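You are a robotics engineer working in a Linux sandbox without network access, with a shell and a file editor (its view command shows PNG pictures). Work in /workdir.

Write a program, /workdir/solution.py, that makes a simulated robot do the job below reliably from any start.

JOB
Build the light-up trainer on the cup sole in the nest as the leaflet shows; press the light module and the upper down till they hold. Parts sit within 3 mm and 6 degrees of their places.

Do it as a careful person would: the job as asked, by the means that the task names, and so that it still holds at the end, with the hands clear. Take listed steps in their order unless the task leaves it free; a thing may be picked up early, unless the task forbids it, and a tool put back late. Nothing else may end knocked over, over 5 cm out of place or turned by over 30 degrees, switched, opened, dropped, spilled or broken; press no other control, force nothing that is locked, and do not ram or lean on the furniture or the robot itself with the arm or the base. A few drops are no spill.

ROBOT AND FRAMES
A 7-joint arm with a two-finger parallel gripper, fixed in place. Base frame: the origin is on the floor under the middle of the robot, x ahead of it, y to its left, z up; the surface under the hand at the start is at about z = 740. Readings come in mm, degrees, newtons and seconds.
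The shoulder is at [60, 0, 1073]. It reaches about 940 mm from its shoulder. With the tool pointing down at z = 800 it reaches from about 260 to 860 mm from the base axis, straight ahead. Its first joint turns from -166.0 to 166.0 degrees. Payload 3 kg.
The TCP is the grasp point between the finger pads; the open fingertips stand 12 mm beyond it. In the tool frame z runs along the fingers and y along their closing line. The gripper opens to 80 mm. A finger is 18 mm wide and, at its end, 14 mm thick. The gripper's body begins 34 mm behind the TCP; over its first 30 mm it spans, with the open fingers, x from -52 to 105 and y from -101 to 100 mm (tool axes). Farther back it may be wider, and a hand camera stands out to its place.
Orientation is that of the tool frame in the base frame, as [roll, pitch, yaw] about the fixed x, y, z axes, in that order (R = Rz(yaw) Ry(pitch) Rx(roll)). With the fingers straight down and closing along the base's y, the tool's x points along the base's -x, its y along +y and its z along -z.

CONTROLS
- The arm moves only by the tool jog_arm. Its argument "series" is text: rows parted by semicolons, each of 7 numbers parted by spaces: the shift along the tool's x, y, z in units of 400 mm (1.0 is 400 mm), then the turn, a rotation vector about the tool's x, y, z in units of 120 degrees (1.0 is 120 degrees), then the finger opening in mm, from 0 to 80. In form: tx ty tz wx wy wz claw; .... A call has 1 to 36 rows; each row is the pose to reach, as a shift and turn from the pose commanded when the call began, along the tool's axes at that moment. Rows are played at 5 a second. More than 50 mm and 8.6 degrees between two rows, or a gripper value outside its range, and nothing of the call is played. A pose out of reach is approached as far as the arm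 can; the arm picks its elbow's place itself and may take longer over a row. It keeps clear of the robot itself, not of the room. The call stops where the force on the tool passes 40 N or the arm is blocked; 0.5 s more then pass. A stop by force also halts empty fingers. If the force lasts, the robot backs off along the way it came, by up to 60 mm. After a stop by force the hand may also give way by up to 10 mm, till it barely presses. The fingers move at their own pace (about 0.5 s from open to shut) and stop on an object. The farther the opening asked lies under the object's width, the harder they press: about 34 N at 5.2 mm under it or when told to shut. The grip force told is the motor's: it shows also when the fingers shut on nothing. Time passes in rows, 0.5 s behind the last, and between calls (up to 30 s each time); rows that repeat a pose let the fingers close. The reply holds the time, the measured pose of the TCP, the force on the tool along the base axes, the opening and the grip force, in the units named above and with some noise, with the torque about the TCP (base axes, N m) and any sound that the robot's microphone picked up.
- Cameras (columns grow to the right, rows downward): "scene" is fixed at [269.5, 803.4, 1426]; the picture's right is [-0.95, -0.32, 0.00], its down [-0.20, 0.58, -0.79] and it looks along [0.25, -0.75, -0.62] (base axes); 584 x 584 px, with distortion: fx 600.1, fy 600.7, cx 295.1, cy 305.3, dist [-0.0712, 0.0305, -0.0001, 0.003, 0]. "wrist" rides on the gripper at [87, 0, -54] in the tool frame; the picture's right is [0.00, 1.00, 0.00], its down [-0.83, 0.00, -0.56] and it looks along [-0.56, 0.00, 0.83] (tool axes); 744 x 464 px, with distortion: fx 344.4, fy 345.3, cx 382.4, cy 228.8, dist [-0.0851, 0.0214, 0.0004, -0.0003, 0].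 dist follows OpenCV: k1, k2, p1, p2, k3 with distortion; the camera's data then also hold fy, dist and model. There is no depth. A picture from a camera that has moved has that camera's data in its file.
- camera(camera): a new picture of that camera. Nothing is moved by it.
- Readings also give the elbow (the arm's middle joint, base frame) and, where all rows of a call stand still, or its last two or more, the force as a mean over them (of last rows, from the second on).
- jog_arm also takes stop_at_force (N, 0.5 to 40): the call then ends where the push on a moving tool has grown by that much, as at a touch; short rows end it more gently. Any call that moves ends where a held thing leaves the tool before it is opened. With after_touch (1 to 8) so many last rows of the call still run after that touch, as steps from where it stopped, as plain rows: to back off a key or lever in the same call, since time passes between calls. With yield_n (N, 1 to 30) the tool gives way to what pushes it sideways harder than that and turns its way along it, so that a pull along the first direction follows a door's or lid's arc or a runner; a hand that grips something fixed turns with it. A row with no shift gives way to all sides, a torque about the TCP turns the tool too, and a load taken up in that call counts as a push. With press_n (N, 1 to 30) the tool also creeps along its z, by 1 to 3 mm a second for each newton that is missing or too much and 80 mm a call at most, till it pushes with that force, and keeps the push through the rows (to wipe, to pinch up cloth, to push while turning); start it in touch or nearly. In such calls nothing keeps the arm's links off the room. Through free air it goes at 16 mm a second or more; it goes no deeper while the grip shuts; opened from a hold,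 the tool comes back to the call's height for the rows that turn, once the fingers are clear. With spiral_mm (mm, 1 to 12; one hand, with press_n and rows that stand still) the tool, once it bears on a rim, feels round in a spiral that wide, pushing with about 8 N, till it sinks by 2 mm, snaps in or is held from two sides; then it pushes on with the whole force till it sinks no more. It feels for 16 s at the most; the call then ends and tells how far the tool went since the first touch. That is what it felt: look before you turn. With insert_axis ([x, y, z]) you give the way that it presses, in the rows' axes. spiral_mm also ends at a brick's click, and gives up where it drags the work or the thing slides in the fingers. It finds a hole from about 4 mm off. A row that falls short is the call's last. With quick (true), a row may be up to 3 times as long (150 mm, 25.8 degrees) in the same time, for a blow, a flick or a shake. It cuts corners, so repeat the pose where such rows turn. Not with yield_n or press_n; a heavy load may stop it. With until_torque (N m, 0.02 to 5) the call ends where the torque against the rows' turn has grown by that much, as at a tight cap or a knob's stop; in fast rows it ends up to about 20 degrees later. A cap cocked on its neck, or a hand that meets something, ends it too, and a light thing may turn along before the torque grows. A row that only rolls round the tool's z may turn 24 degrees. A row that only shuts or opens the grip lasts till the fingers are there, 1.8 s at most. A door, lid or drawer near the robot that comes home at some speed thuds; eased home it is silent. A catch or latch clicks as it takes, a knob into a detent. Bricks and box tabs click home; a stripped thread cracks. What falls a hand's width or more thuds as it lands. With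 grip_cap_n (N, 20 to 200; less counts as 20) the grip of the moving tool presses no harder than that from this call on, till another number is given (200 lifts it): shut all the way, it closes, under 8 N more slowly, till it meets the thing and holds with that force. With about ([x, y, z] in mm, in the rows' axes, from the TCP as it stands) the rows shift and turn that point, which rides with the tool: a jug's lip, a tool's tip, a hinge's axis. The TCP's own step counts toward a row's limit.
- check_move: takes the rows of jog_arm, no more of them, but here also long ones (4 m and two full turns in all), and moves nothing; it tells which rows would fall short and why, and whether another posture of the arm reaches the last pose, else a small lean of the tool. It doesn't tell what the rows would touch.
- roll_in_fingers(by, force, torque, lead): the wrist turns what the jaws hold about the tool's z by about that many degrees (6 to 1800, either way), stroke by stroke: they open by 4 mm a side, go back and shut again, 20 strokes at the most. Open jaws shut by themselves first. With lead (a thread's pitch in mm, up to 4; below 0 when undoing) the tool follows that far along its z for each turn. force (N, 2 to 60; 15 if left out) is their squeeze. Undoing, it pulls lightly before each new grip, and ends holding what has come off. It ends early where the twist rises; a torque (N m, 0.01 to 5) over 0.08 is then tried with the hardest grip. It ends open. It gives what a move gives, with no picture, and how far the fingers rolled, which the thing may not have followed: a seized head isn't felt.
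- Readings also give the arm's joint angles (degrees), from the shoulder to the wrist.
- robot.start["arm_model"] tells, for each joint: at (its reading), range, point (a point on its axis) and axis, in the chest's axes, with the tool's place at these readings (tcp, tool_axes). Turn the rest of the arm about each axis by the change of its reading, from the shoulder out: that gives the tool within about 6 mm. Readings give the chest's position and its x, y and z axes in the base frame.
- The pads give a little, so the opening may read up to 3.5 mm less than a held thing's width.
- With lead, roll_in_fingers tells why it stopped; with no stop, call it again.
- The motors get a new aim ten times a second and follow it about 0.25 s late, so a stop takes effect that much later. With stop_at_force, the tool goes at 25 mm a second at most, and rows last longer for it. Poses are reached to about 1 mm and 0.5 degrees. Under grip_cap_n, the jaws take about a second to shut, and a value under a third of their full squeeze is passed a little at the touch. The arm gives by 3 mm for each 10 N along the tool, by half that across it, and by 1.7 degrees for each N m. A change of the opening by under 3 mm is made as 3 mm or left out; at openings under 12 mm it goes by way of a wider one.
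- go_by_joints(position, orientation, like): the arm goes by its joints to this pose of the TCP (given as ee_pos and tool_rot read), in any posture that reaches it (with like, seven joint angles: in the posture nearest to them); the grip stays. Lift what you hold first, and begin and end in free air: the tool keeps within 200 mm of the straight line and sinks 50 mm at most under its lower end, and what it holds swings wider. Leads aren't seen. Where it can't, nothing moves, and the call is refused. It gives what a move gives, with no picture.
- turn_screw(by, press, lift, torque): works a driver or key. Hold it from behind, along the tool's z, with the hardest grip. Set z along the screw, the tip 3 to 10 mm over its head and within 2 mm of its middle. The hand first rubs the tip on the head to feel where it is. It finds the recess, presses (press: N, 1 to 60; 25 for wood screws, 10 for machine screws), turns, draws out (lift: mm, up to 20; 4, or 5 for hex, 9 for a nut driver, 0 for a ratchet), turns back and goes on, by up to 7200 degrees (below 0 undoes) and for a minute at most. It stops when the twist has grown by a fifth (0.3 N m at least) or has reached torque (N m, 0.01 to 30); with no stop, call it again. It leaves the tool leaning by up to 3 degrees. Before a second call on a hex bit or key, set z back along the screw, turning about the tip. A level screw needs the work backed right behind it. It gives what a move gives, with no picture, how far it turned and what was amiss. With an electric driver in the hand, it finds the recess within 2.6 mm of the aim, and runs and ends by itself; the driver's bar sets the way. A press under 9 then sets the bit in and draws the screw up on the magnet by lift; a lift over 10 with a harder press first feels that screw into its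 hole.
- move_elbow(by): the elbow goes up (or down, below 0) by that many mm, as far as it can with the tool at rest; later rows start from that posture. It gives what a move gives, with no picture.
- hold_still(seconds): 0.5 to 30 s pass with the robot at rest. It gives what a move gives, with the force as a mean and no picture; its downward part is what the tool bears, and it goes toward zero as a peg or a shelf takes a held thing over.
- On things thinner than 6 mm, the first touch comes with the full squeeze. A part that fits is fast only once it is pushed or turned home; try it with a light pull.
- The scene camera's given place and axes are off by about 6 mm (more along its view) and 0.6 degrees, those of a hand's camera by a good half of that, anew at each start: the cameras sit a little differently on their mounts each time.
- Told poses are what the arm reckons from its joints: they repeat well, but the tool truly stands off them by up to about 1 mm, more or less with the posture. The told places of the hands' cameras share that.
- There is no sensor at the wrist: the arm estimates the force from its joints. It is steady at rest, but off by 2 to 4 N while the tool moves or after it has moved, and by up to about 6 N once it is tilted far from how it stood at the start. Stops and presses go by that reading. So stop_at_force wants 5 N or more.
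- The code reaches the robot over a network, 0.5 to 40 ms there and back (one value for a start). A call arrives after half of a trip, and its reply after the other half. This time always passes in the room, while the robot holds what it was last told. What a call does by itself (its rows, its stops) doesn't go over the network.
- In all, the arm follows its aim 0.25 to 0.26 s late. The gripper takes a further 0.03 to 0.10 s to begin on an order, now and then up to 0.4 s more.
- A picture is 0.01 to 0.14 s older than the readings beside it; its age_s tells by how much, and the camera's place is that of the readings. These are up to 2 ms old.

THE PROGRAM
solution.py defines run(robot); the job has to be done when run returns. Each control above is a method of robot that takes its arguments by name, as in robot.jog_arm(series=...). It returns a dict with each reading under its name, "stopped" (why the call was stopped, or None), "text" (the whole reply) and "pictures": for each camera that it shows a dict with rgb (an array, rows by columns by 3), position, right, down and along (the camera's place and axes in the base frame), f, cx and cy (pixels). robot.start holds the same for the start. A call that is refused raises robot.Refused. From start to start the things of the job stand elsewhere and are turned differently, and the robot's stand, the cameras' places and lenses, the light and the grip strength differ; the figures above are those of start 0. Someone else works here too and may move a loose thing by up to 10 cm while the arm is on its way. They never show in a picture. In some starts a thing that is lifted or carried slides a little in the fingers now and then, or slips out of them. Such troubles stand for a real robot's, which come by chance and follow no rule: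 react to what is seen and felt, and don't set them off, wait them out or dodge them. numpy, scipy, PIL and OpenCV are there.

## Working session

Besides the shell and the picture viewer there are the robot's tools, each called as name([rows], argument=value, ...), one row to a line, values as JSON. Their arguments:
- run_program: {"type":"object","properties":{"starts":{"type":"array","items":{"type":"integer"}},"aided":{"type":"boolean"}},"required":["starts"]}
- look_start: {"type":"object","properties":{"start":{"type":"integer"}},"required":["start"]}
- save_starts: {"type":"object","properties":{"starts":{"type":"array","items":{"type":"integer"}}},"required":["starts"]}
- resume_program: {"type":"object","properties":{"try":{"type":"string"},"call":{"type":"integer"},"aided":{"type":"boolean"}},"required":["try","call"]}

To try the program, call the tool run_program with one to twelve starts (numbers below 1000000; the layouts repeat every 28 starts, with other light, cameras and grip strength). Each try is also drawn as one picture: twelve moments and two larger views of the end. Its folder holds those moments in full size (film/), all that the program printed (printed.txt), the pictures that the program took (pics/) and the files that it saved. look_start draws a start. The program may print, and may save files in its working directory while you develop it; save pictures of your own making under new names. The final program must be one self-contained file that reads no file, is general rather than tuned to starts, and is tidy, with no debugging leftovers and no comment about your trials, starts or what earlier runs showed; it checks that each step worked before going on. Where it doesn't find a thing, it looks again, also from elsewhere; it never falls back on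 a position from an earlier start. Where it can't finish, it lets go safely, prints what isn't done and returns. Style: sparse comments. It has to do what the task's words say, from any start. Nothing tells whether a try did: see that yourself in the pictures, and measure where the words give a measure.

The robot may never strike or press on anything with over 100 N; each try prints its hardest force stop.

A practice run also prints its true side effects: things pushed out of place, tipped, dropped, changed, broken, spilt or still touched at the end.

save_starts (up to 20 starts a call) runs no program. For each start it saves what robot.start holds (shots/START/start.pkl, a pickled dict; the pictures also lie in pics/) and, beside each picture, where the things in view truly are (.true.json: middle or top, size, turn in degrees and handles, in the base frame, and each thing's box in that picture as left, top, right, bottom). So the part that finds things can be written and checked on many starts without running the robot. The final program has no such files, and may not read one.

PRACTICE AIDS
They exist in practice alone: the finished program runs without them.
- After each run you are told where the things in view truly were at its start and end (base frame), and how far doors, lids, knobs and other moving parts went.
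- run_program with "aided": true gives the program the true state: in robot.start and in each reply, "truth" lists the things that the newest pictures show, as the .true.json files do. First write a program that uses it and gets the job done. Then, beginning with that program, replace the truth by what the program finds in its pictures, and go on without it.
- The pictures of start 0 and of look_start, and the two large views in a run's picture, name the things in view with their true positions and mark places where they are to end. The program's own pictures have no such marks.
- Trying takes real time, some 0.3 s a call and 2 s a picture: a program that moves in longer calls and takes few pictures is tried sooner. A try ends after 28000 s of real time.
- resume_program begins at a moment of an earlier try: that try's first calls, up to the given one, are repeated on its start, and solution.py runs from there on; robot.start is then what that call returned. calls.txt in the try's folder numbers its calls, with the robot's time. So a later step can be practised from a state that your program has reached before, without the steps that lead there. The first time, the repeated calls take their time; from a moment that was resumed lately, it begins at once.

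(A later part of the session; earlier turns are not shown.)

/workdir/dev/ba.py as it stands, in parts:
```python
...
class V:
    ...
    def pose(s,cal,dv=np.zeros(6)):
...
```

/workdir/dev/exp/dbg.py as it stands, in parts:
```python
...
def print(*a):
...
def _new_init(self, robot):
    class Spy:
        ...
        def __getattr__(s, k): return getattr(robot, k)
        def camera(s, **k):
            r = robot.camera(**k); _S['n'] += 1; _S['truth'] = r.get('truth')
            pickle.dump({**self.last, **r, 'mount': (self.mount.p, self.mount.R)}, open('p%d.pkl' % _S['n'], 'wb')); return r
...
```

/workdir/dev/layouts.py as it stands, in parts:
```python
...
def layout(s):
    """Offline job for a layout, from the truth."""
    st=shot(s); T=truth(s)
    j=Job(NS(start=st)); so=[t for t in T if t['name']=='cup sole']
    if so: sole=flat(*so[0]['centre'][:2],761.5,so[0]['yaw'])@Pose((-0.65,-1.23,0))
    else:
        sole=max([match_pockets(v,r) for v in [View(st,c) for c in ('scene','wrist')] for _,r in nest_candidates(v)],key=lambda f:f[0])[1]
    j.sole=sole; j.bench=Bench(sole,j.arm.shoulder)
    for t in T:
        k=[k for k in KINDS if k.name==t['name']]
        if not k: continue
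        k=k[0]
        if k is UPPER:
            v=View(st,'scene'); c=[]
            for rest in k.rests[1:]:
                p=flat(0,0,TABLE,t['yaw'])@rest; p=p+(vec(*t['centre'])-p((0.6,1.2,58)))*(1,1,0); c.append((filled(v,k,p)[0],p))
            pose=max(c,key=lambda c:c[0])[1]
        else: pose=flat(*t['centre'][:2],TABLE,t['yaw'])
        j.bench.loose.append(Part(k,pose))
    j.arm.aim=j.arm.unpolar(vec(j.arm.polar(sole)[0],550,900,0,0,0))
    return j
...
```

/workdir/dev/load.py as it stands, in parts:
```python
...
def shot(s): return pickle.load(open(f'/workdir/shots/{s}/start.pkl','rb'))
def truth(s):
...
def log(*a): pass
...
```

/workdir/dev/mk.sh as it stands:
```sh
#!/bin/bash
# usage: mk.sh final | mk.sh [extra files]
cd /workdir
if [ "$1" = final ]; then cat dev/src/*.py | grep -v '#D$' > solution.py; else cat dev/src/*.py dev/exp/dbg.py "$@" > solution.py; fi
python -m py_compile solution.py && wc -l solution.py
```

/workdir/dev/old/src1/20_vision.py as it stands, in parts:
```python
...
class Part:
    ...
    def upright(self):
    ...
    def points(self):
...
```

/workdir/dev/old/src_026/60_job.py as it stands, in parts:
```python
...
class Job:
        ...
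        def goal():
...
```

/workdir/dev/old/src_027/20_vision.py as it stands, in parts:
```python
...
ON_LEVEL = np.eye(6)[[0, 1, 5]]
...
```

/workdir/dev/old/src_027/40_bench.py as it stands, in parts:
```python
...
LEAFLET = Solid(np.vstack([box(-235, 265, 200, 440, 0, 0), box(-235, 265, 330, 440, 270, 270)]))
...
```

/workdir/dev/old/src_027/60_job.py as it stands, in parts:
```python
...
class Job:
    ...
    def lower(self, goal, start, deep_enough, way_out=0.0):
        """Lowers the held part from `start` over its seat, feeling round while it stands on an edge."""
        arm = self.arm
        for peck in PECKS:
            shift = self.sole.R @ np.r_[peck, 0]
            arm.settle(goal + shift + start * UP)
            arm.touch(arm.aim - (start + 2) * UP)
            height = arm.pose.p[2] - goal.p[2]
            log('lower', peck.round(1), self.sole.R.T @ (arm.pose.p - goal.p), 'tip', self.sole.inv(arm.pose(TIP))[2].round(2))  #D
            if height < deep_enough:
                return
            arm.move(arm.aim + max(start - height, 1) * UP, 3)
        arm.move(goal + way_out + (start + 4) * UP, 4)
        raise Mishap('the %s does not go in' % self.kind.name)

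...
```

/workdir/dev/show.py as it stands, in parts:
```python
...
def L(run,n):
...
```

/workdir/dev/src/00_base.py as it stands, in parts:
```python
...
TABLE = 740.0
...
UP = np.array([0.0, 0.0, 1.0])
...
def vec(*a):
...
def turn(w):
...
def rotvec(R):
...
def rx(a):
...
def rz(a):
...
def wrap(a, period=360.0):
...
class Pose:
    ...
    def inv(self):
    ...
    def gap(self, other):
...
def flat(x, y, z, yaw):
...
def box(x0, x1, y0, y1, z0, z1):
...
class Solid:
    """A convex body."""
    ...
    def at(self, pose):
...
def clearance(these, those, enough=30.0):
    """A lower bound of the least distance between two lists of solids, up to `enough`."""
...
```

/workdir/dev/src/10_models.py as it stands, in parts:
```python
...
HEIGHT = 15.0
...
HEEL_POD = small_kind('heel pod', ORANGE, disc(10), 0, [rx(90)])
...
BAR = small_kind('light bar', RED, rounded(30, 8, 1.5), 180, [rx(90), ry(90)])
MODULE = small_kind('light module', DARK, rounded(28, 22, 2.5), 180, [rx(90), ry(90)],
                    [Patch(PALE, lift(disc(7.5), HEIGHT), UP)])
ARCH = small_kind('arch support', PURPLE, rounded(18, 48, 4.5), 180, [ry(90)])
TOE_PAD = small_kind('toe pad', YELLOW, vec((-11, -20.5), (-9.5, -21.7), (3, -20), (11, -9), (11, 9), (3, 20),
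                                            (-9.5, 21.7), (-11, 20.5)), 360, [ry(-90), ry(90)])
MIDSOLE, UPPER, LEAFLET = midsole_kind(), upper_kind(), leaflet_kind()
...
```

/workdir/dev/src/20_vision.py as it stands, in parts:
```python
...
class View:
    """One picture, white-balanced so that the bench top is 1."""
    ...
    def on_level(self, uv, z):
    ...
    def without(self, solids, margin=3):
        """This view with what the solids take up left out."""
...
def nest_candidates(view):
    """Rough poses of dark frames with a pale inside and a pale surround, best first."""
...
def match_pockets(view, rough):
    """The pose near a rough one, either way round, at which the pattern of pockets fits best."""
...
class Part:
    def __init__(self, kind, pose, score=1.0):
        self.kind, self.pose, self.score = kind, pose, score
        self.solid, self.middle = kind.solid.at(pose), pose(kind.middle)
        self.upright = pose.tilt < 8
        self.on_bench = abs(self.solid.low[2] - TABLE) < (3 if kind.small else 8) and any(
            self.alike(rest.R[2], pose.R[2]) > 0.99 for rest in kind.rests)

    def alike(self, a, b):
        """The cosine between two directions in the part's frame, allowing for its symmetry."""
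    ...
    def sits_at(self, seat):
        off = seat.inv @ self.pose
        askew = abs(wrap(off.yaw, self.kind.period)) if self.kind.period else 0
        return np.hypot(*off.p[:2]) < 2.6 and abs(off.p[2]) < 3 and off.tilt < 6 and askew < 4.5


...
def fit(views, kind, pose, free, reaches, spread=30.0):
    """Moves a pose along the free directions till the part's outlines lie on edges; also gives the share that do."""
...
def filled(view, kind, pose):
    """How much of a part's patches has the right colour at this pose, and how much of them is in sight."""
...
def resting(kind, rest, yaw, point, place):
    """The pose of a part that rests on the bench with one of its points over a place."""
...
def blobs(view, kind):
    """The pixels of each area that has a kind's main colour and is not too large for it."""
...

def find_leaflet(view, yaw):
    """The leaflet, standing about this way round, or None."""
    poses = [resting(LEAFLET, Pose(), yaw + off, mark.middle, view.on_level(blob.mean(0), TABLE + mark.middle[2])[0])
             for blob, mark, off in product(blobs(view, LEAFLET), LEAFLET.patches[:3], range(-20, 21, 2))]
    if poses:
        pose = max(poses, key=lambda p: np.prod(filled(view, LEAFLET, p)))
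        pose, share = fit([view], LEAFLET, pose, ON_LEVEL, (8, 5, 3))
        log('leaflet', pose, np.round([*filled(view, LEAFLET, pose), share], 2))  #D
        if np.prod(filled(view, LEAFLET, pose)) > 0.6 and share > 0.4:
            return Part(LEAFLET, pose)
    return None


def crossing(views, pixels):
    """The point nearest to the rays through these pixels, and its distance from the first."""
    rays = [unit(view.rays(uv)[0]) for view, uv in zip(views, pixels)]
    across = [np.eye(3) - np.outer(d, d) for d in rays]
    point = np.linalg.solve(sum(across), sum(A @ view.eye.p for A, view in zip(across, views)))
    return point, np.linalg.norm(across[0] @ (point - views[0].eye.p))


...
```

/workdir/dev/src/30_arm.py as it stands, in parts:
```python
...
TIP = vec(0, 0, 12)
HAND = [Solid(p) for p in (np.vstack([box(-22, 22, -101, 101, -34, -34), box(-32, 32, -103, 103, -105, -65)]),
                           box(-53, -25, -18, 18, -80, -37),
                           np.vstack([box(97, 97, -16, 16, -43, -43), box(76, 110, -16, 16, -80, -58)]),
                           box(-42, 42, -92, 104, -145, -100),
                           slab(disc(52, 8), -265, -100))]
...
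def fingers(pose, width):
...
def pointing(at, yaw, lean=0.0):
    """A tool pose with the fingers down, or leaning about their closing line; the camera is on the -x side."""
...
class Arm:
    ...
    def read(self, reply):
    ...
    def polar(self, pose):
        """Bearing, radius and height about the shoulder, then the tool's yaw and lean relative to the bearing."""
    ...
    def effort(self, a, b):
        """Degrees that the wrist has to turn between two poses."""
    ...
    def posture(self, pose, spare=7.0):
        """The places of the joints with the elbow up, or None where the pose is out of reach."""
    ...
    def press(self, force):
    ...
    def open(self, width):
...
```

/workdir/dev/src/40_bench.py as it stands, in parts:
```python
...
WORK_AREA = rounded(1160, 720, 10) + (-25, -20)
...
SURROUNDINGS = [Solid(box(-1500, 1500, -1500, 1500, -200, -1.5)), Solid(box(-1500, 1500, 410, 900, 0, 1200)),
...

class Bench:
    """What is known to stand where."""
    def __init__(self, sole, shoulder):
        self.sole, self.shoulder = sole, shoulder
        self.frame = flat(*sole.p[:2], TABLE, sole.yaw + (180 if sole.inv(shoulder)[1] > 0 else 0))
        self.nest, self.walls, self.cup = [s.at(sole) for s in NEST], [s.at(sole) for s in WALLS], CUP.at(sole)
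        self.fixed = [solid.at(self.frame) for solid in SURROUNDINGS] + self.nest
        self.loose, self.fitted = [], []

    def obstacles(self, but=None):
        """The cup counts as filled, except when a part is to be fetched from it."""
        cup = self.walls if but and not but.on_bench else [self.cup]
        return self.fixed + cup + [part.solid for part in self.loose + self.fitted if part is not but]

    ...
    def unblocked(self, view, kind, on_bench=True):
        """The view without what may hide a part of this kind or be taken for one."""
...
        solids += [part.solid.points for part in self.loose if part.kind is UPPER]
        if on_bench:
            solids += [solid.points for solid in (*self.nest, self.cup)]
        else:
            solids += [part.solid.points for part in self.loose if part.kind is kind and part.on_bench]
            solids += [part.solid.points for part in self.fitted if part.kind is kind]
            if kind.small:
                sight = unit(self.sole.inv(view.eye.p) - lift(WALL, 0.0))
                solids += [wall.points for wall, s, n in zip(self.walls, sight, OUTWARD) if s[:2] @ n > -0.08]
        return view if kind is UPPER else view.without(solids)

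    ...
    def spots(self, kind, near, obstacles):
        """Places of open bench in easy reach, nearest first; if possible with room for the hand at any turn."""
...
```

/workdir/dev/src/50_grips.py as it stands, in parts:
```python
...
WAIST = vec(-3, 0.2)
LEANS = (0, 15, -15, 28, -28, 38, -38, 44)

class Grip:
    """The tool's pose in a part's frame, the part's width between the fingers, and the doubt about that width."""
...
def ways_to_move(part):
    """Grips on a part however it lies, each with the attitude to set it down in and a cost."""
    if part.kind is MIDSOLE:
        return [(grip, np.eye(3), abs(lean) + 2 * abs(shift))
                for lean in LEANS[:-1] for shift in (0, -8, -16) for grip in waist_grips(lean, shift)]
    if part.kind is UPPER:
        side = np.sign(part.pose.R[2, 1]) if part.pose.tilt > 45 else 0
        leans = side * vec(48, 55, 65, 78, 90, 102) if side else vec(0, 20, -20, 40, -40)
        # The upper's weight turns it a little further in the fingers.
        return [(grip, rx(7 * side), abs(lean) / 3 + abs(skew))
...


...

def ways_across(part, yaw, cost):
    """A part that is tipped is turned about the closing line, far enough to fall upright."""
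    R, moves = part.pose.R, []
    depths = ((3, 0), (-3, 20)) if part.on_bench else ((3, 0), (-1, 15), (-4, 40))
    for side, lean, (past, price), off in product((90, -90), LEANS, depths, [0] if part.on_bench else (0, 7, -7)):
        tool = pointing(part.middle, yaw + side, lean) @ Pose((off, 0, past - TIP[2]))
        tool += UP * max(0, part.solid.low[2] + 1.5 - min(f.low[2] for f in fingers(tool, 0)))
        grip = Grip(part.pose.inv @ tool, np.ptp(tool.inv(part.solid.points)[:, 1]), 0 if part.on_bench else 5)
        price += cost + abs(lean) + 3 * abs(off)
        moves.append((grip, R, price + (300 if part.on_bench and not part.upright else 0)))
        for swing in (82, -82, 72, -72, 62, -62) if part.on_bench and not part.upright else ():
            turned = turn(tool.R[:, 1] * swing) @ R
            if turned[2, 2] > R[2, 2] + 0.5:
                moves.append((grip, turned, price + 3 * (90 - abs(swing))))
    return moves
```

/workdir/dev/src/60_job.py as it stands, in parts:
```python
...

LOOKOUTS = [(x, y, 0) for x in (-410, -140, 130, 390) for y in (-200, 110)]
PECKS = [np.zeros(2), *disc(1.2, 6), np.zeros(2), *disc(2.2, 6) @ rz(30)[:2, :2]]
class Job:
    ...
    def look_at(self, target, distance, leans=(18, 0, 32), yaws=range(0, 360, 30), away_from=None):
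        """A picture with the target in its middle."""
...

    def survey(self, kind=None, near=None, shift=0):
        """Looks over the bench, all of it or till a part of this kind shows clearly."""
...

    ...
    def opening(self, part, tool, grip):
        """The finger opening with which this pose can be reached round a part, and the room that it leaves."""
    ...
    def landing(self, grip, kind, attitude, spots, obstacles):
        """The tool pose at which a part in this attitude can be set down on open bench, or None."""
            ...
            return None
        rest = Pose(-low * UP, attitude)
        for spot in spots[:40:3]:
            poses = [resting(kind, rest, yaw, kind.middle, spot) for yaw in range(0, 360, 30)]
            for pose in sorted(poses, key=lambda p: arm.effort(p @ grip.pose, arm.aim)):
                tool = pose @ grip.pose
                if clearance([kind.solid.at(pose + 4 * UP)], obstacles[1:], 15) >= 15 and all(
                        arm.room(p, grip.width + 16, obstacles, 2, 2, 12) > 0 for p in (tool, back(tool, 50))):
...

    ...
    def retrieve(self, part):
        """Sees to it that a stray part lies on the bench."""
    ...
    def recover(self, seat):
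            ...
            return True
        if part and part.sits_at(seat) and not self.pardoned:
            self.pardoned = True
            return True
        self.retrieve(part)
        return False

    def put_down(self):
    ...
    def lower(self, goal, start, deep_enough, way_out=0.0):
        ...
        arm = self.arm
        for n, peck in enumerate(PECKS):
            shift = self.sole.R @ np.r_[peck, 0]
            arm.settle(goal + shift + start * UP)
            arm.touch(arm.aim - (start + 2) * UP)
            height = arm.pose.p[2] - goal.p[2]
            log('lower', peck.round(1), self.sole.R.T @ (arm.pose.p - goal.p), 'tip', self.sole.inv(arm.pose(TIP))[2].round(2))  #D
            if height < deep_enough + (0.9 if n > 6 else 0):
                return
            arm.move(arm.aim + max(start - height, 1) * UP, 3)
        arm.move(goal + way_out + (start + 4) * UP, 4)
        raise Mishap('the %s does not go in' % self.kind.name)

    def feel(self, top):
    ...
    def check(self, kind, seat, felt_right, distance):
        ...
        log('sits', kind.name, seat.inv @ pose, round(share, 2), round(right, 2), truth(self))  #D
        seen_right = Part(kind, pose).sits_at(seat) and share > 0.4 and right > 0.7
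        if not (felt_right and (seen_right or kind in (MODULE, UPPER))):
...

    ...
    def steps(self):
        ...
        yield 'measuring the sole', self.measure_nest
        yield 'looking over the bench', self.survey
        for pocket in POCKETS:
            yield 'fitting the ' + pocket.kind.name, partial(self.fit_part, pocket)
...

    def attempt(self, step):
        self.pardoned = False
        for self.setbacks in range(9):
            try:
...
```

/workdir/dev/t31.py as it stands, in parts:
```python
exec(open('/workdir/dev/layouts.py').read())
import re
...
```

View /workdir/dev/a.png

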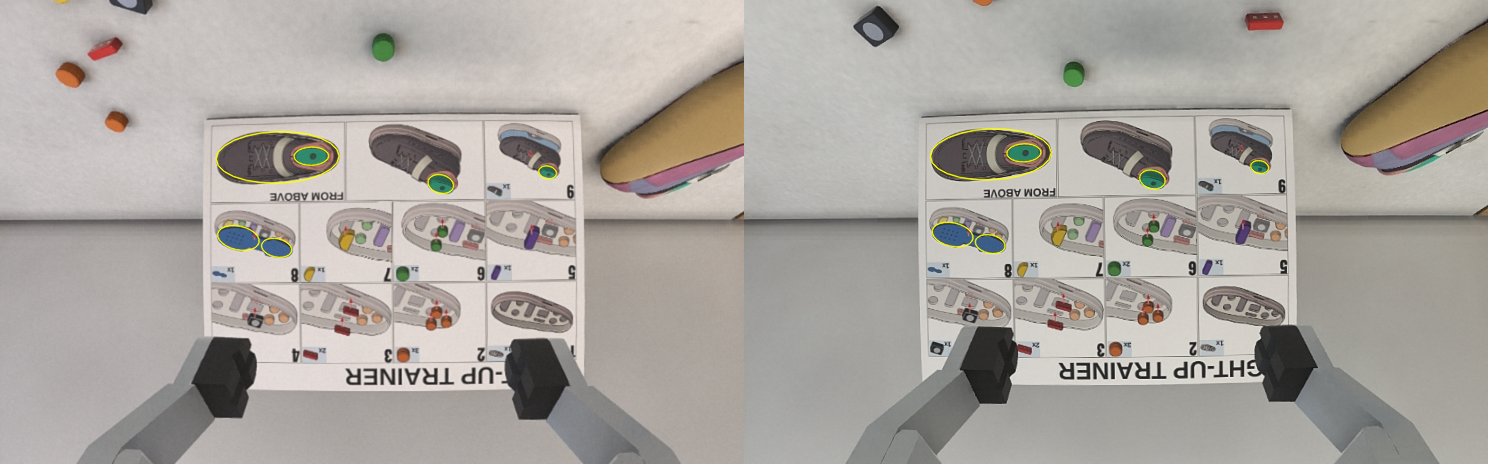

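```bash
cd /workdir; python - <<'E'
p='dev/src/20_vision.py'; s=open(p).read()
s=s.replace("""        pose, share = fit([view], LEAFLET, pose, ON_LEVEL, (8, 5, 3))
        log('leaflet', pose, np.round([*filled(view, LEAFLET, pose), share], 2))  #D
        if np.prod(filled(view, LEAFLET, pose)) > 0.6 and share > 0.4:
""","""        pose = fit([view], LEAFLET, pose, ON_LEVEL, (8, 5, 3))[0]
        log('leaflet', pose, np.round(filled(view, LEAFLET, pose), 2))  #D
        if np.prod(filled(view, LEAFLET, pose)) > 0.55:
""")
s=s.replace("""        self.on_bench = abs(self.solid.low[2] - TABLE) < (3 if kind.small else 8) and any(
            self.alike(rest.R[2], pose.R[2]) > 0.99 for rest in kind.rests)""","""        gap, cosine = (3, 0.99) if kind.small else (8, 0.95 if kind is UPPER else 0.99)
        self.on_bench = abs(self.solid.low[2] - TABLE) < gap and any(
            self.alike(rest.R[2], pose.R[2]) > cosine for rest in kind.rests)""")
open(p,'w').write(s)
p='dev/src/40_bench.py'; s=open(p).read()
s=s.replace("""BACKDROP = Solid(np.vstack([box(-235, 265, 200, 440, 0, 0), box(-235, 265, 330, 440, 270, 270)]))
""","""LEAFLET_ZONE = Solid(np.vstack([box(-290, 290, 165, 440, 0, 0), box(-290, 290, 315, 440, 270, 270)]))
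""")
s=s.replace("""                Solid(box(580, 1500, -300, 410, 0, 50)), BACKDROP]""","""                Solid(box(580, 1500, -300, 410, 0, 50))]""")
s=s.replace("""        self.loose, self.fitted = [], []
""","""        self.leaflet = LEAFLET_ZONE.at(self.frame)
        self.loose, self.fitted = [], []
""")
s=s.replace("return self.fixed + cup + [part","return self.fixed + [self.leaflet] + cup + [part")
s=s.replace("""        solids = [self.frame(BACKDROP.points + (0, 25, 0))]
        solids += [part.solid.points for part in self.loose if part.kind is UPPER]
""","""        solids = [self.leaflet.points] + [part.solid.points for part in self.loose if part.kind is UPPER]
""")
s=s.replace("return view if kind is UPPER else view.without(solids)","return view.without(solids[:1] if kind is UPPER else solids)")
open(p,'w').write(s)
p='dev/src/60_job.py'; s=open(p).read()
s=s.replace('''    def survey(self, kind=None''','''    def measure_leaflet(self):
        """Till the leaflet has been seen, the arm keeps out of the whole strip behind the nest."""
        frame = self.bench.frame
        for x, distance in ((0, 380), (-120, 330), (120, 330), (0, 480)):
            view = self.look_at(frame((x, 290, 110)), distance, (-20, -10, 0), frame.yaw + vec(90, 105, 75))
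            leaflet = find_leaflet(view, frame.yaw)
            if leaflet:
                self.bench.leaflet = leaflet.solid
                break

    def survey(self, kind=None''')
s=s.replace("""        yield 'looking over the bench', self.survey
""","""        yield 'finding the leaflet', self.measure_leaflet
        yield 'looking over the bench', self.survey
""")
s=s.replace("LOOKOUTS = [(x, y, 0) for x in (-410, -140, 130, 390) for y in (-200, 110)]","LOOKOUTS = [(x, y, 0) for x in (-410, -140, 130, 390) for y in (-200, 150 if abs(x) > 200 else 90)]")
open(p,'w').write(s)
p='dev/src/50_grips.py'; s=open(p).read()
i=s.index("def ways_across")
s=s[:i]+'''def ways_across(part, yaw, cost):
    """A part that is tipped is turned about the closing line, far enough to fall upright."""
    def tilt(R):
        return Pose(R=R).tilt if part.kind is MODULE else np.degrees(np.arccos(min(abs(R[2, 2]), 1)))

    R, moves, tipped = part.pose.R, [], part.on_bench and not part.upright
    depths = ((3, 0), (-3, 20)) if part.on_bench else ((3, 0), (-1, 15), (-4, 40))
    offs = [0] if part.on_bench and part.upright else (0, 6, -6)
    for side, lean, (past, price), off in product((90, -90), LEANS, depths, offs):
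        tool = pointing(part.middle, yaw + side, lean) @ Pose((off, 0, past - TIP[2]))
        tool += UP * max(0, part.solid.low[2] + 1.5 - min(f.low[2] for f in fingers(tool, 0)))
        grip = Grip(part.pose.inv @ tool, np.ptp(tool.inv(part.solid.points)[:, 1]), 0 if part.on_bench else 5)
        price += cost + abs(lean) + 3 * abs(off)
        moves.append((grip, R, price + 400 * tipped))
        for swing in (84, -84, 77, -77, 70, -70, 63, -63) if tipped else ():
            turned = turn(tool.R[:, 1] * swing) @ R
            if tilt(turned) < tilt(R) - abs(swing) + 3:
                moves.append((grip, turned, price + 5 * (90 - abs(swing))))
    return moves
'''
open(p,'w').write(s)
p='dev/layouts.py'; s=open(p).read()
s=s.replace("    for t in T:\n","    L=pickle.load(open('/workdir/dev/leaflets.pkl','rb'))[s]; j.bench.leaflet=LEAFLET.solid.at(Pose(*L))\n    for t in T:\n",1)
open(p,'w').write(s)
E
cat > dev/t33.py <<'E'
exec(open('/workdir/dev/load.py').read())
R={}
for s in range(28):
    st=shot(s); so=[t for t in truth(s) if t['name']=='cup sole']
    sole=flat(*so[0]['centre'][:2],761.5,so[0]['yaw']) if so else max([match_pockets(v,r) for v in [View(st,c) for c in ('scene','wrist')] for _,r in nest_candidates(v)],key=lambda f:f[0])[1]
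    B=Bench(sole,vec(60,0,1073)); v=View(st,'scene'); L=find_leaflet(v,B.frame.yaw); R[s]=L and (L.pose.p,L.pose.R)
    t=[t for t in truth(s) if t['name']=='leaflet']
    if s in(12,13,17,22): print(s,L and B.frame.inv@L.pose,L and fit([v],LEAFLET,L.pose,ON_LEVEL,(3,))[1])
pickle.dump(R,open('dev/leaflets.pkl','wb'))
E
python dev/t33.py
cat > dev/t34.py <<'E'
exec(open('/workdir/dev/layouts.py').read())
j=layout(6); 
for kind in (BAR,HEEL_POD,MODULE,ARCH,TOE_PAD):
  for rest in kind.rests[1:]+([Pose(HEIGHT*UP,rx(180))] if kind is MODULE else []):
    out=[]; t=time.time()
    for yaw in range(0,180,30):
        part=Part(kind,resting(kind,rest,yaw,kind.middle,vec(230,490,0))); j.bench.loose=[part]
        obstacles=j.bench.obstacles(part); spots=j.bench.spots(part.kind,part.middle,obstacles); r=None
        for grip,att,c in sorted(ways_to_move(part),key=lambda m:m[2]):
            o=j.opening(part,part.pose@grip.pose,grip)[0]
            l=o and j.landing(grip,part.kind,att,spots,obstacles)
            if l: r=(round(c),round(Pose(R=att).tilt),round(grip.width)); break
        out.append(r)
    print(kind.name,rotvec(rest.R).round(),out,round(time.time()-t,1),flush=True)
E
python dev/t34.py
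```

```text
12 (-707.3 -304.7 0.0 | 0.0 0.0 5.8) 0.21084337349397592
13 (-648.7 -333.5 0.0 | 0.0 0.0 6.2) 0.17391304347826086
17 (-6.9 215.9 0.0 | 0.0 0.0 -0.4) 0.8082901554404145
22 (41.0 -497.0 0.0 | 0.0 0.0 16.9) 0.19455252918287938
light bar [90.  0.  0.] [(128, 20, 30), (128, 20, 30), (156, 160, 30), (144, 160, 30), (144, 160, 30), (166, 160, 30)] 8.2
light bar [ 0. 90.  0.] [(129, 167, 8), (129, 167, 8), (128, 160, 8), (111, 167, 8), (111, 167, 8), (129, 13, 8)] 8.4
heel pod [90.  0.  0.] [(128, 20, 20), (128, 20, 20), (129, 167, 20), (129, 167, 20), (129, 167, 20), (146, 160, 20)] 7.6
light module [90.  0.  0.] [(128, 20, 28), (128, 20, 28), (170, 27, 28), (400, 90, 15), (201, 27, 28), (201, 27, 28)] 6.9
light module [ 0. 90.  0.] [(400, 90, 15), (201, 27, 22), (201, 27, 22), (170, 27, 22), (327, 14, 23), (129, 13, 22)] 8.5
light module [180.   0.   0.] [(109, 103, 22), (109, 103, 22), (138, 110, 28), (93, 103, 22), (93, 103, 22), (138, 110, 22)] 11.4
arch support [ 0. 90.  0.] [(144, 160, 48), (144, 160, 48), (146, 160, 48), (128, 160, 48), (128, 160, 48), (156, 20, 48)] 8.6
toe pad [  0. -90.   0.] [(129, 13, 43), (129, 13, 43), (146, 20, 43), (128, 20, 43), (128, 20, 43), (129, 167, 43)] 8.0
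toe pad [ 0. 90.  0.] [(129, 167, 43), (129, 167, 43), (146, 160, 43), (128, 160, 43), (128, 160, 43), (129, 13, 43)] 7.8
```

```bash
cd /workdir; python - <<'E'
p='dev/src/20_vision.py'; s=open(p).read()
i=s.index("def find_leaflet"); j=s.index("def crossing")
s=s[:i]+'''def find_leaflet(view, rough):
    """The leaflet, somewhere near a rough pose, or None."""
    poses = [resting(LEAFLET, Pose(), rough.yaw + off, cone.middle, view.on_level(blob.mean(0), TABLE + cone.middle[2])[0])
             for blob, cone, off in product(blobs(view, LEAFLET), LEAFLET.patches[:3], range(-20, 21, 2))]
    poses = [pose for pose in poses if pose.gap(rough)[0] < 250]
    if poses:
        pose = max(poses, key=lambda p: np.prod(filled(view, LEAFLET, p)))
        pose, share = fit([view], LEAFLET, pose, ON_LEVEL, (8, 5, 3))
        log('leaflet', rough.inv @ pose, np.round([*filled(view, LEAFLET, pose), share], 2))  #D
        if np.prod(filled(view, LEAFLET, pose)) > 0.5 and share > 0.5:
            return Part(LEAFLET, pose)
    return None


'''+s[j:]
s=s.replace("""        off = seat.inv @ self.pose
        askew = abs(wrap(off.yaw, self.kind.period)) if self.kind.period else 0
        return np.hypot(*off.p[:2]) < 2.6 and abs(off.p[2]) < 3 and off.tilt < 6 and askew < 4.5""","""        off, (x, y, z) = seat.inv @ self.pose, seat.inv(self.middle) - self.kind.middle
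        askew = abs(wrap(off.yaw, self.kind.period)) if self.kind.period else 0
        return np.hypot(x, y) < 4.5 and abs(z) < 4.5 and off.tilt < (13 if self.kind.small else 5) and askew < 6""")
open(p,'w').write(s)
p='dev/src/60_job.py'; s=open(p).read()
s=s.replace("find_leaflet(view, frame.yaw)","find_leaflet(view, frame + frame.R[:, 1] * 220)")
s=s.replace("""            for pose in sorted(poses, key=lambda p: arm.effort(p @ grip.pose, arm.aim)):
                tool = pose @ grip.pose
""","""            for pose in sorted(poses, key=lambda p: arm.effort(p @ grip.pose, arm.aim) + shuffle * self.rng.random()):
                tool = pose @ grip.pose
""")
s=s.replace("""        rest = Pose(-low * UP, attitude)
""","""        rest, shuffle = Pose(-low * UP, attitude), 300 if kind.small and abs(attitude[2, 2]) < 0.5 else 0
""")
s=s.replace("""        if part and part.sits_at(seat) and not self.pardoned:
            self.pardoned = True
            return True
        self.retrieve(part)
        return False
""","""        self.pardoned = part and part.sits_at(seat) and not self.pardoned
        if not self.pardoned:
            self.retrieve(part)
        return self.pardoned
""")
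s=s.replace("""        for n, peck in enumerate(PECKS):
""","""        for peck in PECKS:
""")
s=s.replace("""            height = arm.pose.p[2] - goal.p[2]
            log('lower', peck.round(1), self.sole.R.T @ (arm.pose.p - goal.p), 'tip', self.sole.inv(arm.pose(TIP))[2].round(2))  #D
            if height < deep_enough + (0.9 if n > 6 else 0):
""","""            log('lower', peck.round(1), self.sole.R.T @ (arm.pose.p - goal.p), 'tip', self.sole.inv(arm.pose(TIP))[2].round(2))  #D
            if 2 < arm.pose.p[2] - goal.p[2] < deep_enough + 2.5:
                arm.press(8)
                log('  pressed', self.sole.R.T @ (arm.pose.p - goal.p), 'tip', self.sole.inv(arm.pose(TIP))[2].round(2))  #D
            height = arm.pose.p[2] - goal.p[2]
            if height < deep_enough:
""")
s=s.replace("share > 0.4 and right > 0.7","share > 0.25 and right > 0.7")
s=s.replace("for self.setbacks in range(9):","for self.setbacks in range(12):")
open(p,'w').write(s)
p='dev/exp/dbg.py'; s=open(p).read()
s=s.replace("""        def camera(s, **k):""","""        def jog_arm(s, **k):
            r = robot.jog_arm(**k)
            if r['stopped'] and ('stop_at_force' not in k or 'grown' not in r['stopped'] and 'touch' not in r['stopped']): log('STOP', r['stopped'][:150], r['ee_pos'], r['ft_force'], list(k)[1:])
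            return r
        def camera(s, **k):""")
open(p,'w').write(s)
E
sed -i 's/find_leaflet(v,B.frame.yaw)/find_leaflet(v,B.frame+B.frame.R[:,1]*220)/' dev/t33.py; python dev/t33.py; (python dev/t30.py $(seq 0 13) > dev/o1.txt & python dev/t30.py $(seq 14 27) > dev/o2.txt; wait); cat dev/o1.txt dev/o2.txt
```

```text
12 (23.3 188.8 0.0 | 0.0 0.0 -1.5) 0.9282296650717703
13 (-18.8 240.4 0.0 | 0.0 0.0 0.4) 0.9329896907216495
17 (-6.9 215.9 0.0 | 0.0 0.0 -0.4) 0.8082901554404145
22 (0.4 270.5 0.0 | 0.0 0.0 1.8) 0.7377049180327869
0 [('light bar', 544, 0)]
1 [('heel pod', 653, 35), ('heel pod', 539, 48), ('light module', 540, 0), ('arch support', 780, 0), ('toe pad', 811, 15)]
2 [('light module', 651, 125), ('arch support', 829, 15), ('midsole', 813, 15)]
3 [('heel pod', 808, 15)]
4 [('light bar', 696, 340), ('toe pad', 760, 0)]
5 [('arch support', 825, 15)]
6 [('toe pad', 760, 0)]
7 [('heel pod', 843, 15), ('toe pad', 813, 15)]
8 [('heel pod', 810, 15), ('light bar', 774, 0), ('toe pad', 813, 15)]
9 [('forefoot pod', 807, 15)]
10 [('light bar', 505, 0)]
11 [('light bar', 534, 116)]
12 [('heel pod', 823, 15), ('light bar', 803, 15), ('arch support', 883, 38)]
13 [('heel pod', 823, 15), ('midsole', 752, 32)]
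14 [('heel pod', 843, 15), ('toe pad', 768, 0)]
15 [('heel pod', 876, 29), ('heel pod', 804, 15), ('arch support', 821, 15)]
16 [('light bar', 530, 200)]
17 [('light bar', 759, 0), ('forefoot pod', 828, 15)]
18 [('heel pod', 830, 15), ('light module', 328, 15)]
19 [('heel pod', 300, 15), ('light module', 775, 130)]
20 [('light bar', 870, ('FAIL', 0, [255.0, 262.0, 8.0], -143)), ('light bar', 755, 0), ('toe pad', 768, 0)]
21 []
22 [('light bar', 838, 15)]
23 [('arch support', 769, 0)]
24 [('heel pod', 816, 15), ('toe pad', 846, 28)]
25 [('heel pod', 803, 15)]
26 [('light bar', 816, 15), ('light bar', 744, 0), ('toe pad', 802, 15)]
27 [('light bar', 852, 158), ('arch support', 808, 15), ('toe pad', 589, 0)]
```

```bash
cd /workdir; cat > dev/t35.py <<'E'
exec(open('/workdir/dev/layouts.py').read())
j=layout(20); part=[p for p in j.bench.loose if p.kind is BAR and j.arm.polar(p.pose)[1]>850][0]; obs=j.bench.obstacles(part); a=j.arm
print(a.limits.T, j.bench.frame.inv(j.bench.leaflet.points).round())
b=a.polar(part.pose)[0]; print('bar yaw rel',wrap(part.pose.yaw-b))
L=(-44,-38,-28,-15,0,15,28,38,44); print('   ',L)
for yaw in range(-180,180,15):
    row=[]
    for lean in L:
        t=pointing(part.middle,b+yaw,lean)@Pose((0,0,-9)); t+=UP*max(0,741.5-min(f.low[2] for f in fingers(t,0)))
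        room=min(clearance(fingers(t,30),obs,20),clearance([p.at(t) for p in HAND],obs,24)-4)
        row.append('%4.0f%s'%(room,'*' if a.posture(t) else '+' if a.posture(t,1) else ' '))
    print('%4d'%yaw,*row)
E
python dev/t35.py
```

```text
[[-164.  -99. -164.    6. -164.  -33. -209.]
 [ 164.   99.  164.  174.  164.  179.  119.]] [[-216.  224.   -3.]
 [-216.  217.    1.]
 [-216.  378.  264.]
 [-216.  371.  268.]
 [ 208.  224.   -3.]
 [ 208.  217.    1.]
 [ 208.  378.  264.]
 [ 208.  371.  268.]
 [-216.  413.    0.]
 [ 208.  413.    0.]]
bar yaw rel 136.3910718677556
    (-44, -38, -28, -15, 0, 15, 28, 38, 44)
-180  -81   -63   -58   -61   -51   -39   -29*  -22*  -18*
-165  -82   -69   -68   -58   -46   -33   -23+  -16   -12 
-150  -92   -88   -65   -69   -51   -37   -38   -37   -32 
-135 -113  -106   -77   -53   -55   -30   -19   -11    -6+
-120 -122  -114   -75   -67   -52   -36   -18    -2     3 
-105 -120  -112   -90   -78   -61   -43   -18    -5     3 
 -90 -108   -98   -80   -56   -41   -27   -16    -4     3 
 -75  -95   -90   -76   -47   -19    -9    -3    -1     3 
 -60  -89   -83   -70   -69   -33    -5     3     2    -1 
 -45  -80+  -82   -84   -66   -52   -28   -15   -15   -20 
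 -30  -62*  -65*  -70   -75   -64   -45   -35   -32   -47 
 -15  -41*  -44*  -51*  -60   -64   -57   -49   -51   -68 
   0  -23*  -22*  -29*  -39   -51   -62   -58   -63   -81 
  15  -23*  -16*  -23*  -33   -46   -60   -71   -73   -82 
  30  -32*  -37*  -38   -37   -47   -69   -65   -99  -103 
  45  -23+  -12   -19   -33   -55   -53   -77  -114  -122 
  60  -23   -12    -6   -21   -38   -41   -75  -122  -129 
  75  -23   -12     3   -11   -22   -44   -90  -117  -124 
  90  -23   -12     3     1   -12   -52   -82  -100  -108 
 105  -23   -12     3     2   -12   -46   -73   -80   -84 
 120  -23   -12     3    -4   -29   -60   -70   -83   -89 
 135  -23   -12   -15   -27   -45   -66   -84   -82   -80+
 150  -47   -32   -35   -44   -57   -75   -70   -65*  -62*
 165  -68   -51   -49   -56   -64   -60   -51*  -44*  -41*
```

```bash
cd /workdir; python - <<'E'
p='dev/src/50_grips.py'; s=open(p).read()
s=s.replace("LEANS = (0, 15, -15, 28, -28, 38, -38, 44)","LEANS = (0, 15, -15, 28, -28, 38, -38, 44, 50)")
s=s.replace("for lean in LEANS[:-1] for shift","for lean in LEANS[:-2] for shift")
s=s.replace("""    depths = ((3, 0), (-3, 20)) if part.on_bench else ((3, 0), (-1, 15), (-4, 40))
    offs = [0] if part.on_bench and part.upright else (0, 6, -6)
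    for side, lean, (past, price), off in product((90, -90), LEANS, depths, offs):
""","""    depths = ((3, 0), (-3, 20)) if part.on_bench else ((3, 0), (-1, 15), (-4, 40))
    for side, lean, (past, price), off in product((90, -90), LEANS, depths, (0, 6, -6)):
""")
s=s.replace("""        grip = Grip(part.pose.inv @ tool, np.ptp(tool.inv(part.solid.points)[:, 1]), 0 if part.on_bench else 5)
        price += cost + abs(lean) + 3 * abs(off)
""","""        width = np.ptp(tool.inv(part.solid.points)[:, 1])
        grip = Grip(part.pose.inv @ tool, width, max(0 if part.on_bench else 5, width - 8 if cost > 50 else 0))
        price += cost + abs(lean) + 4 * abs(off)
""")
open(p,'w').write(s)
E
python dev/t30.py 20 4 16 27 11
```

```text
20 [('light bar', 870, 88), ('light bar', 755, 0), ('toe pad', 768, 0)]
4 [('light bar', 696, 24), ('toe pad', 760, 0)]
16 [('light bar', 530, 44)]
27 [('light bar', 852, 158), ('arch support', 808, 15), ('toe pad', 589, 0)]
11 [('light bar', 534, 24)]
```

```bash
cd /workdir; python - <<'E'
p='dev/src/50_grips.py'; s=open(p).read()
i=s.index("def ways_across")
s=s[:i]+'''def sides(part, yaw, within):
    """Points spread over the two sides of a part that jaws closing along this heading meet first."""
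    reach, rng = part.solid.points @ rz(yaw)[:, 0], np.random.default_rng(0)
    corners = [part.solid.points[r > r.max() - within] for r in (reach, -reach)]
    return [rng.dirichlet(np.full(len(c), 1 / len(c)), 200) @ c for c in corners]


def ways_across(part, yaw, cost):
    """A part that is tipped is turned about the closing line, far enough to fall upright."""
    def tilt(R):
        return Pose(R=R).tilt if part.kind is MODULE else np.degrees(np.arccos(min(abs(R[2, 2]), 1)))

    R, moves, tipped = part.pose.R, [], part.on_bench and not part.upright
    faces, width = sides(part, yaw, 1 + min(cost / 30, 3)), np.ptp(part.solid.points @ rz(yaw)[:, 0])
    doubt = max(0 if part.on_bench else 5, width - 8 if cost > 50 else 0)
    for side, lean, past, off in product((90, -90), LEANS, (3, -1, -4), (0, 6, -6)):
        tool = pointing(part.middle, yaw + side, lean) @ Pose((off, 0, past - TIP[2]))
        tool += UP * max(0, part.solid.low[2] + 1.5 - min(f.low[2] for f in fingers(tool, 0)))
        bite = min(np.minimum(9 - abs(x), TIP[2] - z).max() for x, _, z in (tool.inv(face).T for face in faces))
        if bite < 1.8:
            continue
        grip, price = Grip(part.pose.inv @ tool, width, doubt), cost + abs(lean) + 2 * abs(off) + 10 * max(6 - bite, 0)
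        moves.append((grip, R, price + 400 * tipped))
        for swing in (84, -84, 77, -77, 70, -70, 63, -63) if tipped else ():
            turned = turn(tool.R[:, 1] * swing) @ R
            if tilt(turned) < tilt(R) - abs(swing) + 3:
                moves.append((grip, turned, price + 5 * (90 - abs(swing))))
    return moves
'''
open(p,'w').write(s)
E
python dev/t34.py > dev/o1.txt & python dev/t30.py 20 4 16 27 11 19 2 15 12 24; wait; cat dev/o1.txt
```

```text
20 [('light bar', 870, 92), ('light bar', 755, 0), ('toe pad', 768, 12)]
4 [('light bar', 696, 12), ('toe pad', 760, 12)]
16 [('light bar', 530, 30)]
27 [('light bar', 852, 170), ('arch support', 808, 15), ('toe pad', 589, 12)]
11 [('light bar', 534, 12)]
19 [('heel pod', 300, 15), ('light module', 775, 27)]
2 [('light module', 651, 29), ('arch support', 829, 15), ('midsole', 813, 15)]
15 [('heel pod', 876, 28), ('heel pod', 804, 14), ('arch support', 821, 15)]
12 [('heel pod', 823, 15), ('light bar', 803, 12), ('arch support', 883, 38)]
24 [('heel pod', 816, 15), ('toe pad', 846, 41)]
light bar [90.  0.  0.] [(143, 20, 30), (143, 20, 30), (155, 160, 30), (155, 160, 30), (155, 160, 30), (334, 151, 32)] 11.5
light bar [ 0. 90.  0.] [(109, 167, 8), (109, 167, 8), (93, 167, 8), (93, 167, 8), (93, 167, 8), (109, 13, 8)] 11.8
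heel pod [90.  0.  0.] [(128, 20, 20), (116, 13, 20), (138, 167, 20), (129, 167, 20), (129, 167, 20), (158, 160, 20)] 9.1
light module [90.  0.  0.] [(105, 13, 28), (105, 13, 28), (150, 27, 28), (400, 90, 15), (176, 27, 28), (353, 28, 29)] 12.6
light module [ 0. 90.  0.] [(400, 90, 15), (163, 27, 22), (163, 27, 22), (150, 27, 22), (307, 14, 23), (109, 13, 22)] 14.0
light module [180.   0.   0.] [(93, 103, 28), (93, 103, 28), (109, 103, 28), (93, 103, 22), (70, 96, 22), (109, 103, 22)] 15.8
arch support [ 0. 90.  0.] [(123, 167, 48), (123, 167, 48), (140, 160, 48), (128, 160, 48), (105, 167, 48), (116, 13, 48)] 12.1
toe pad [  0. -90.   0.] [(186, 13, 43), (271, 29, 45), (273, 29, 45), (182, 13, 43), (272, 29, 45), (293, 166, 45)] 6.0
toe pad [ 0. 90.  0.] [(109, 167, 43), (109, 167, 43), (140, 160, 43), (113, 167, 43), (109, 167, 43), (109, 13, 43)] 11.1
```

```bash
cd /workdir; dev/mk.sh; cat > dev/sum.sh <<'E'
#!/bin/bash
# usage: sum.sh RUN : troubles and outcome per start
for d in /workdir/runs/$1_start*; do echo "== $(basename $d): $(tail -1 $d/log.txt | cut -c1-90)"; grep 'Trouble\|STOP' $d/log.txt | cut -c1-${2:-150}; done
E
chmod +x dev/sum.sh
```

```text
1740 solution.py
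```

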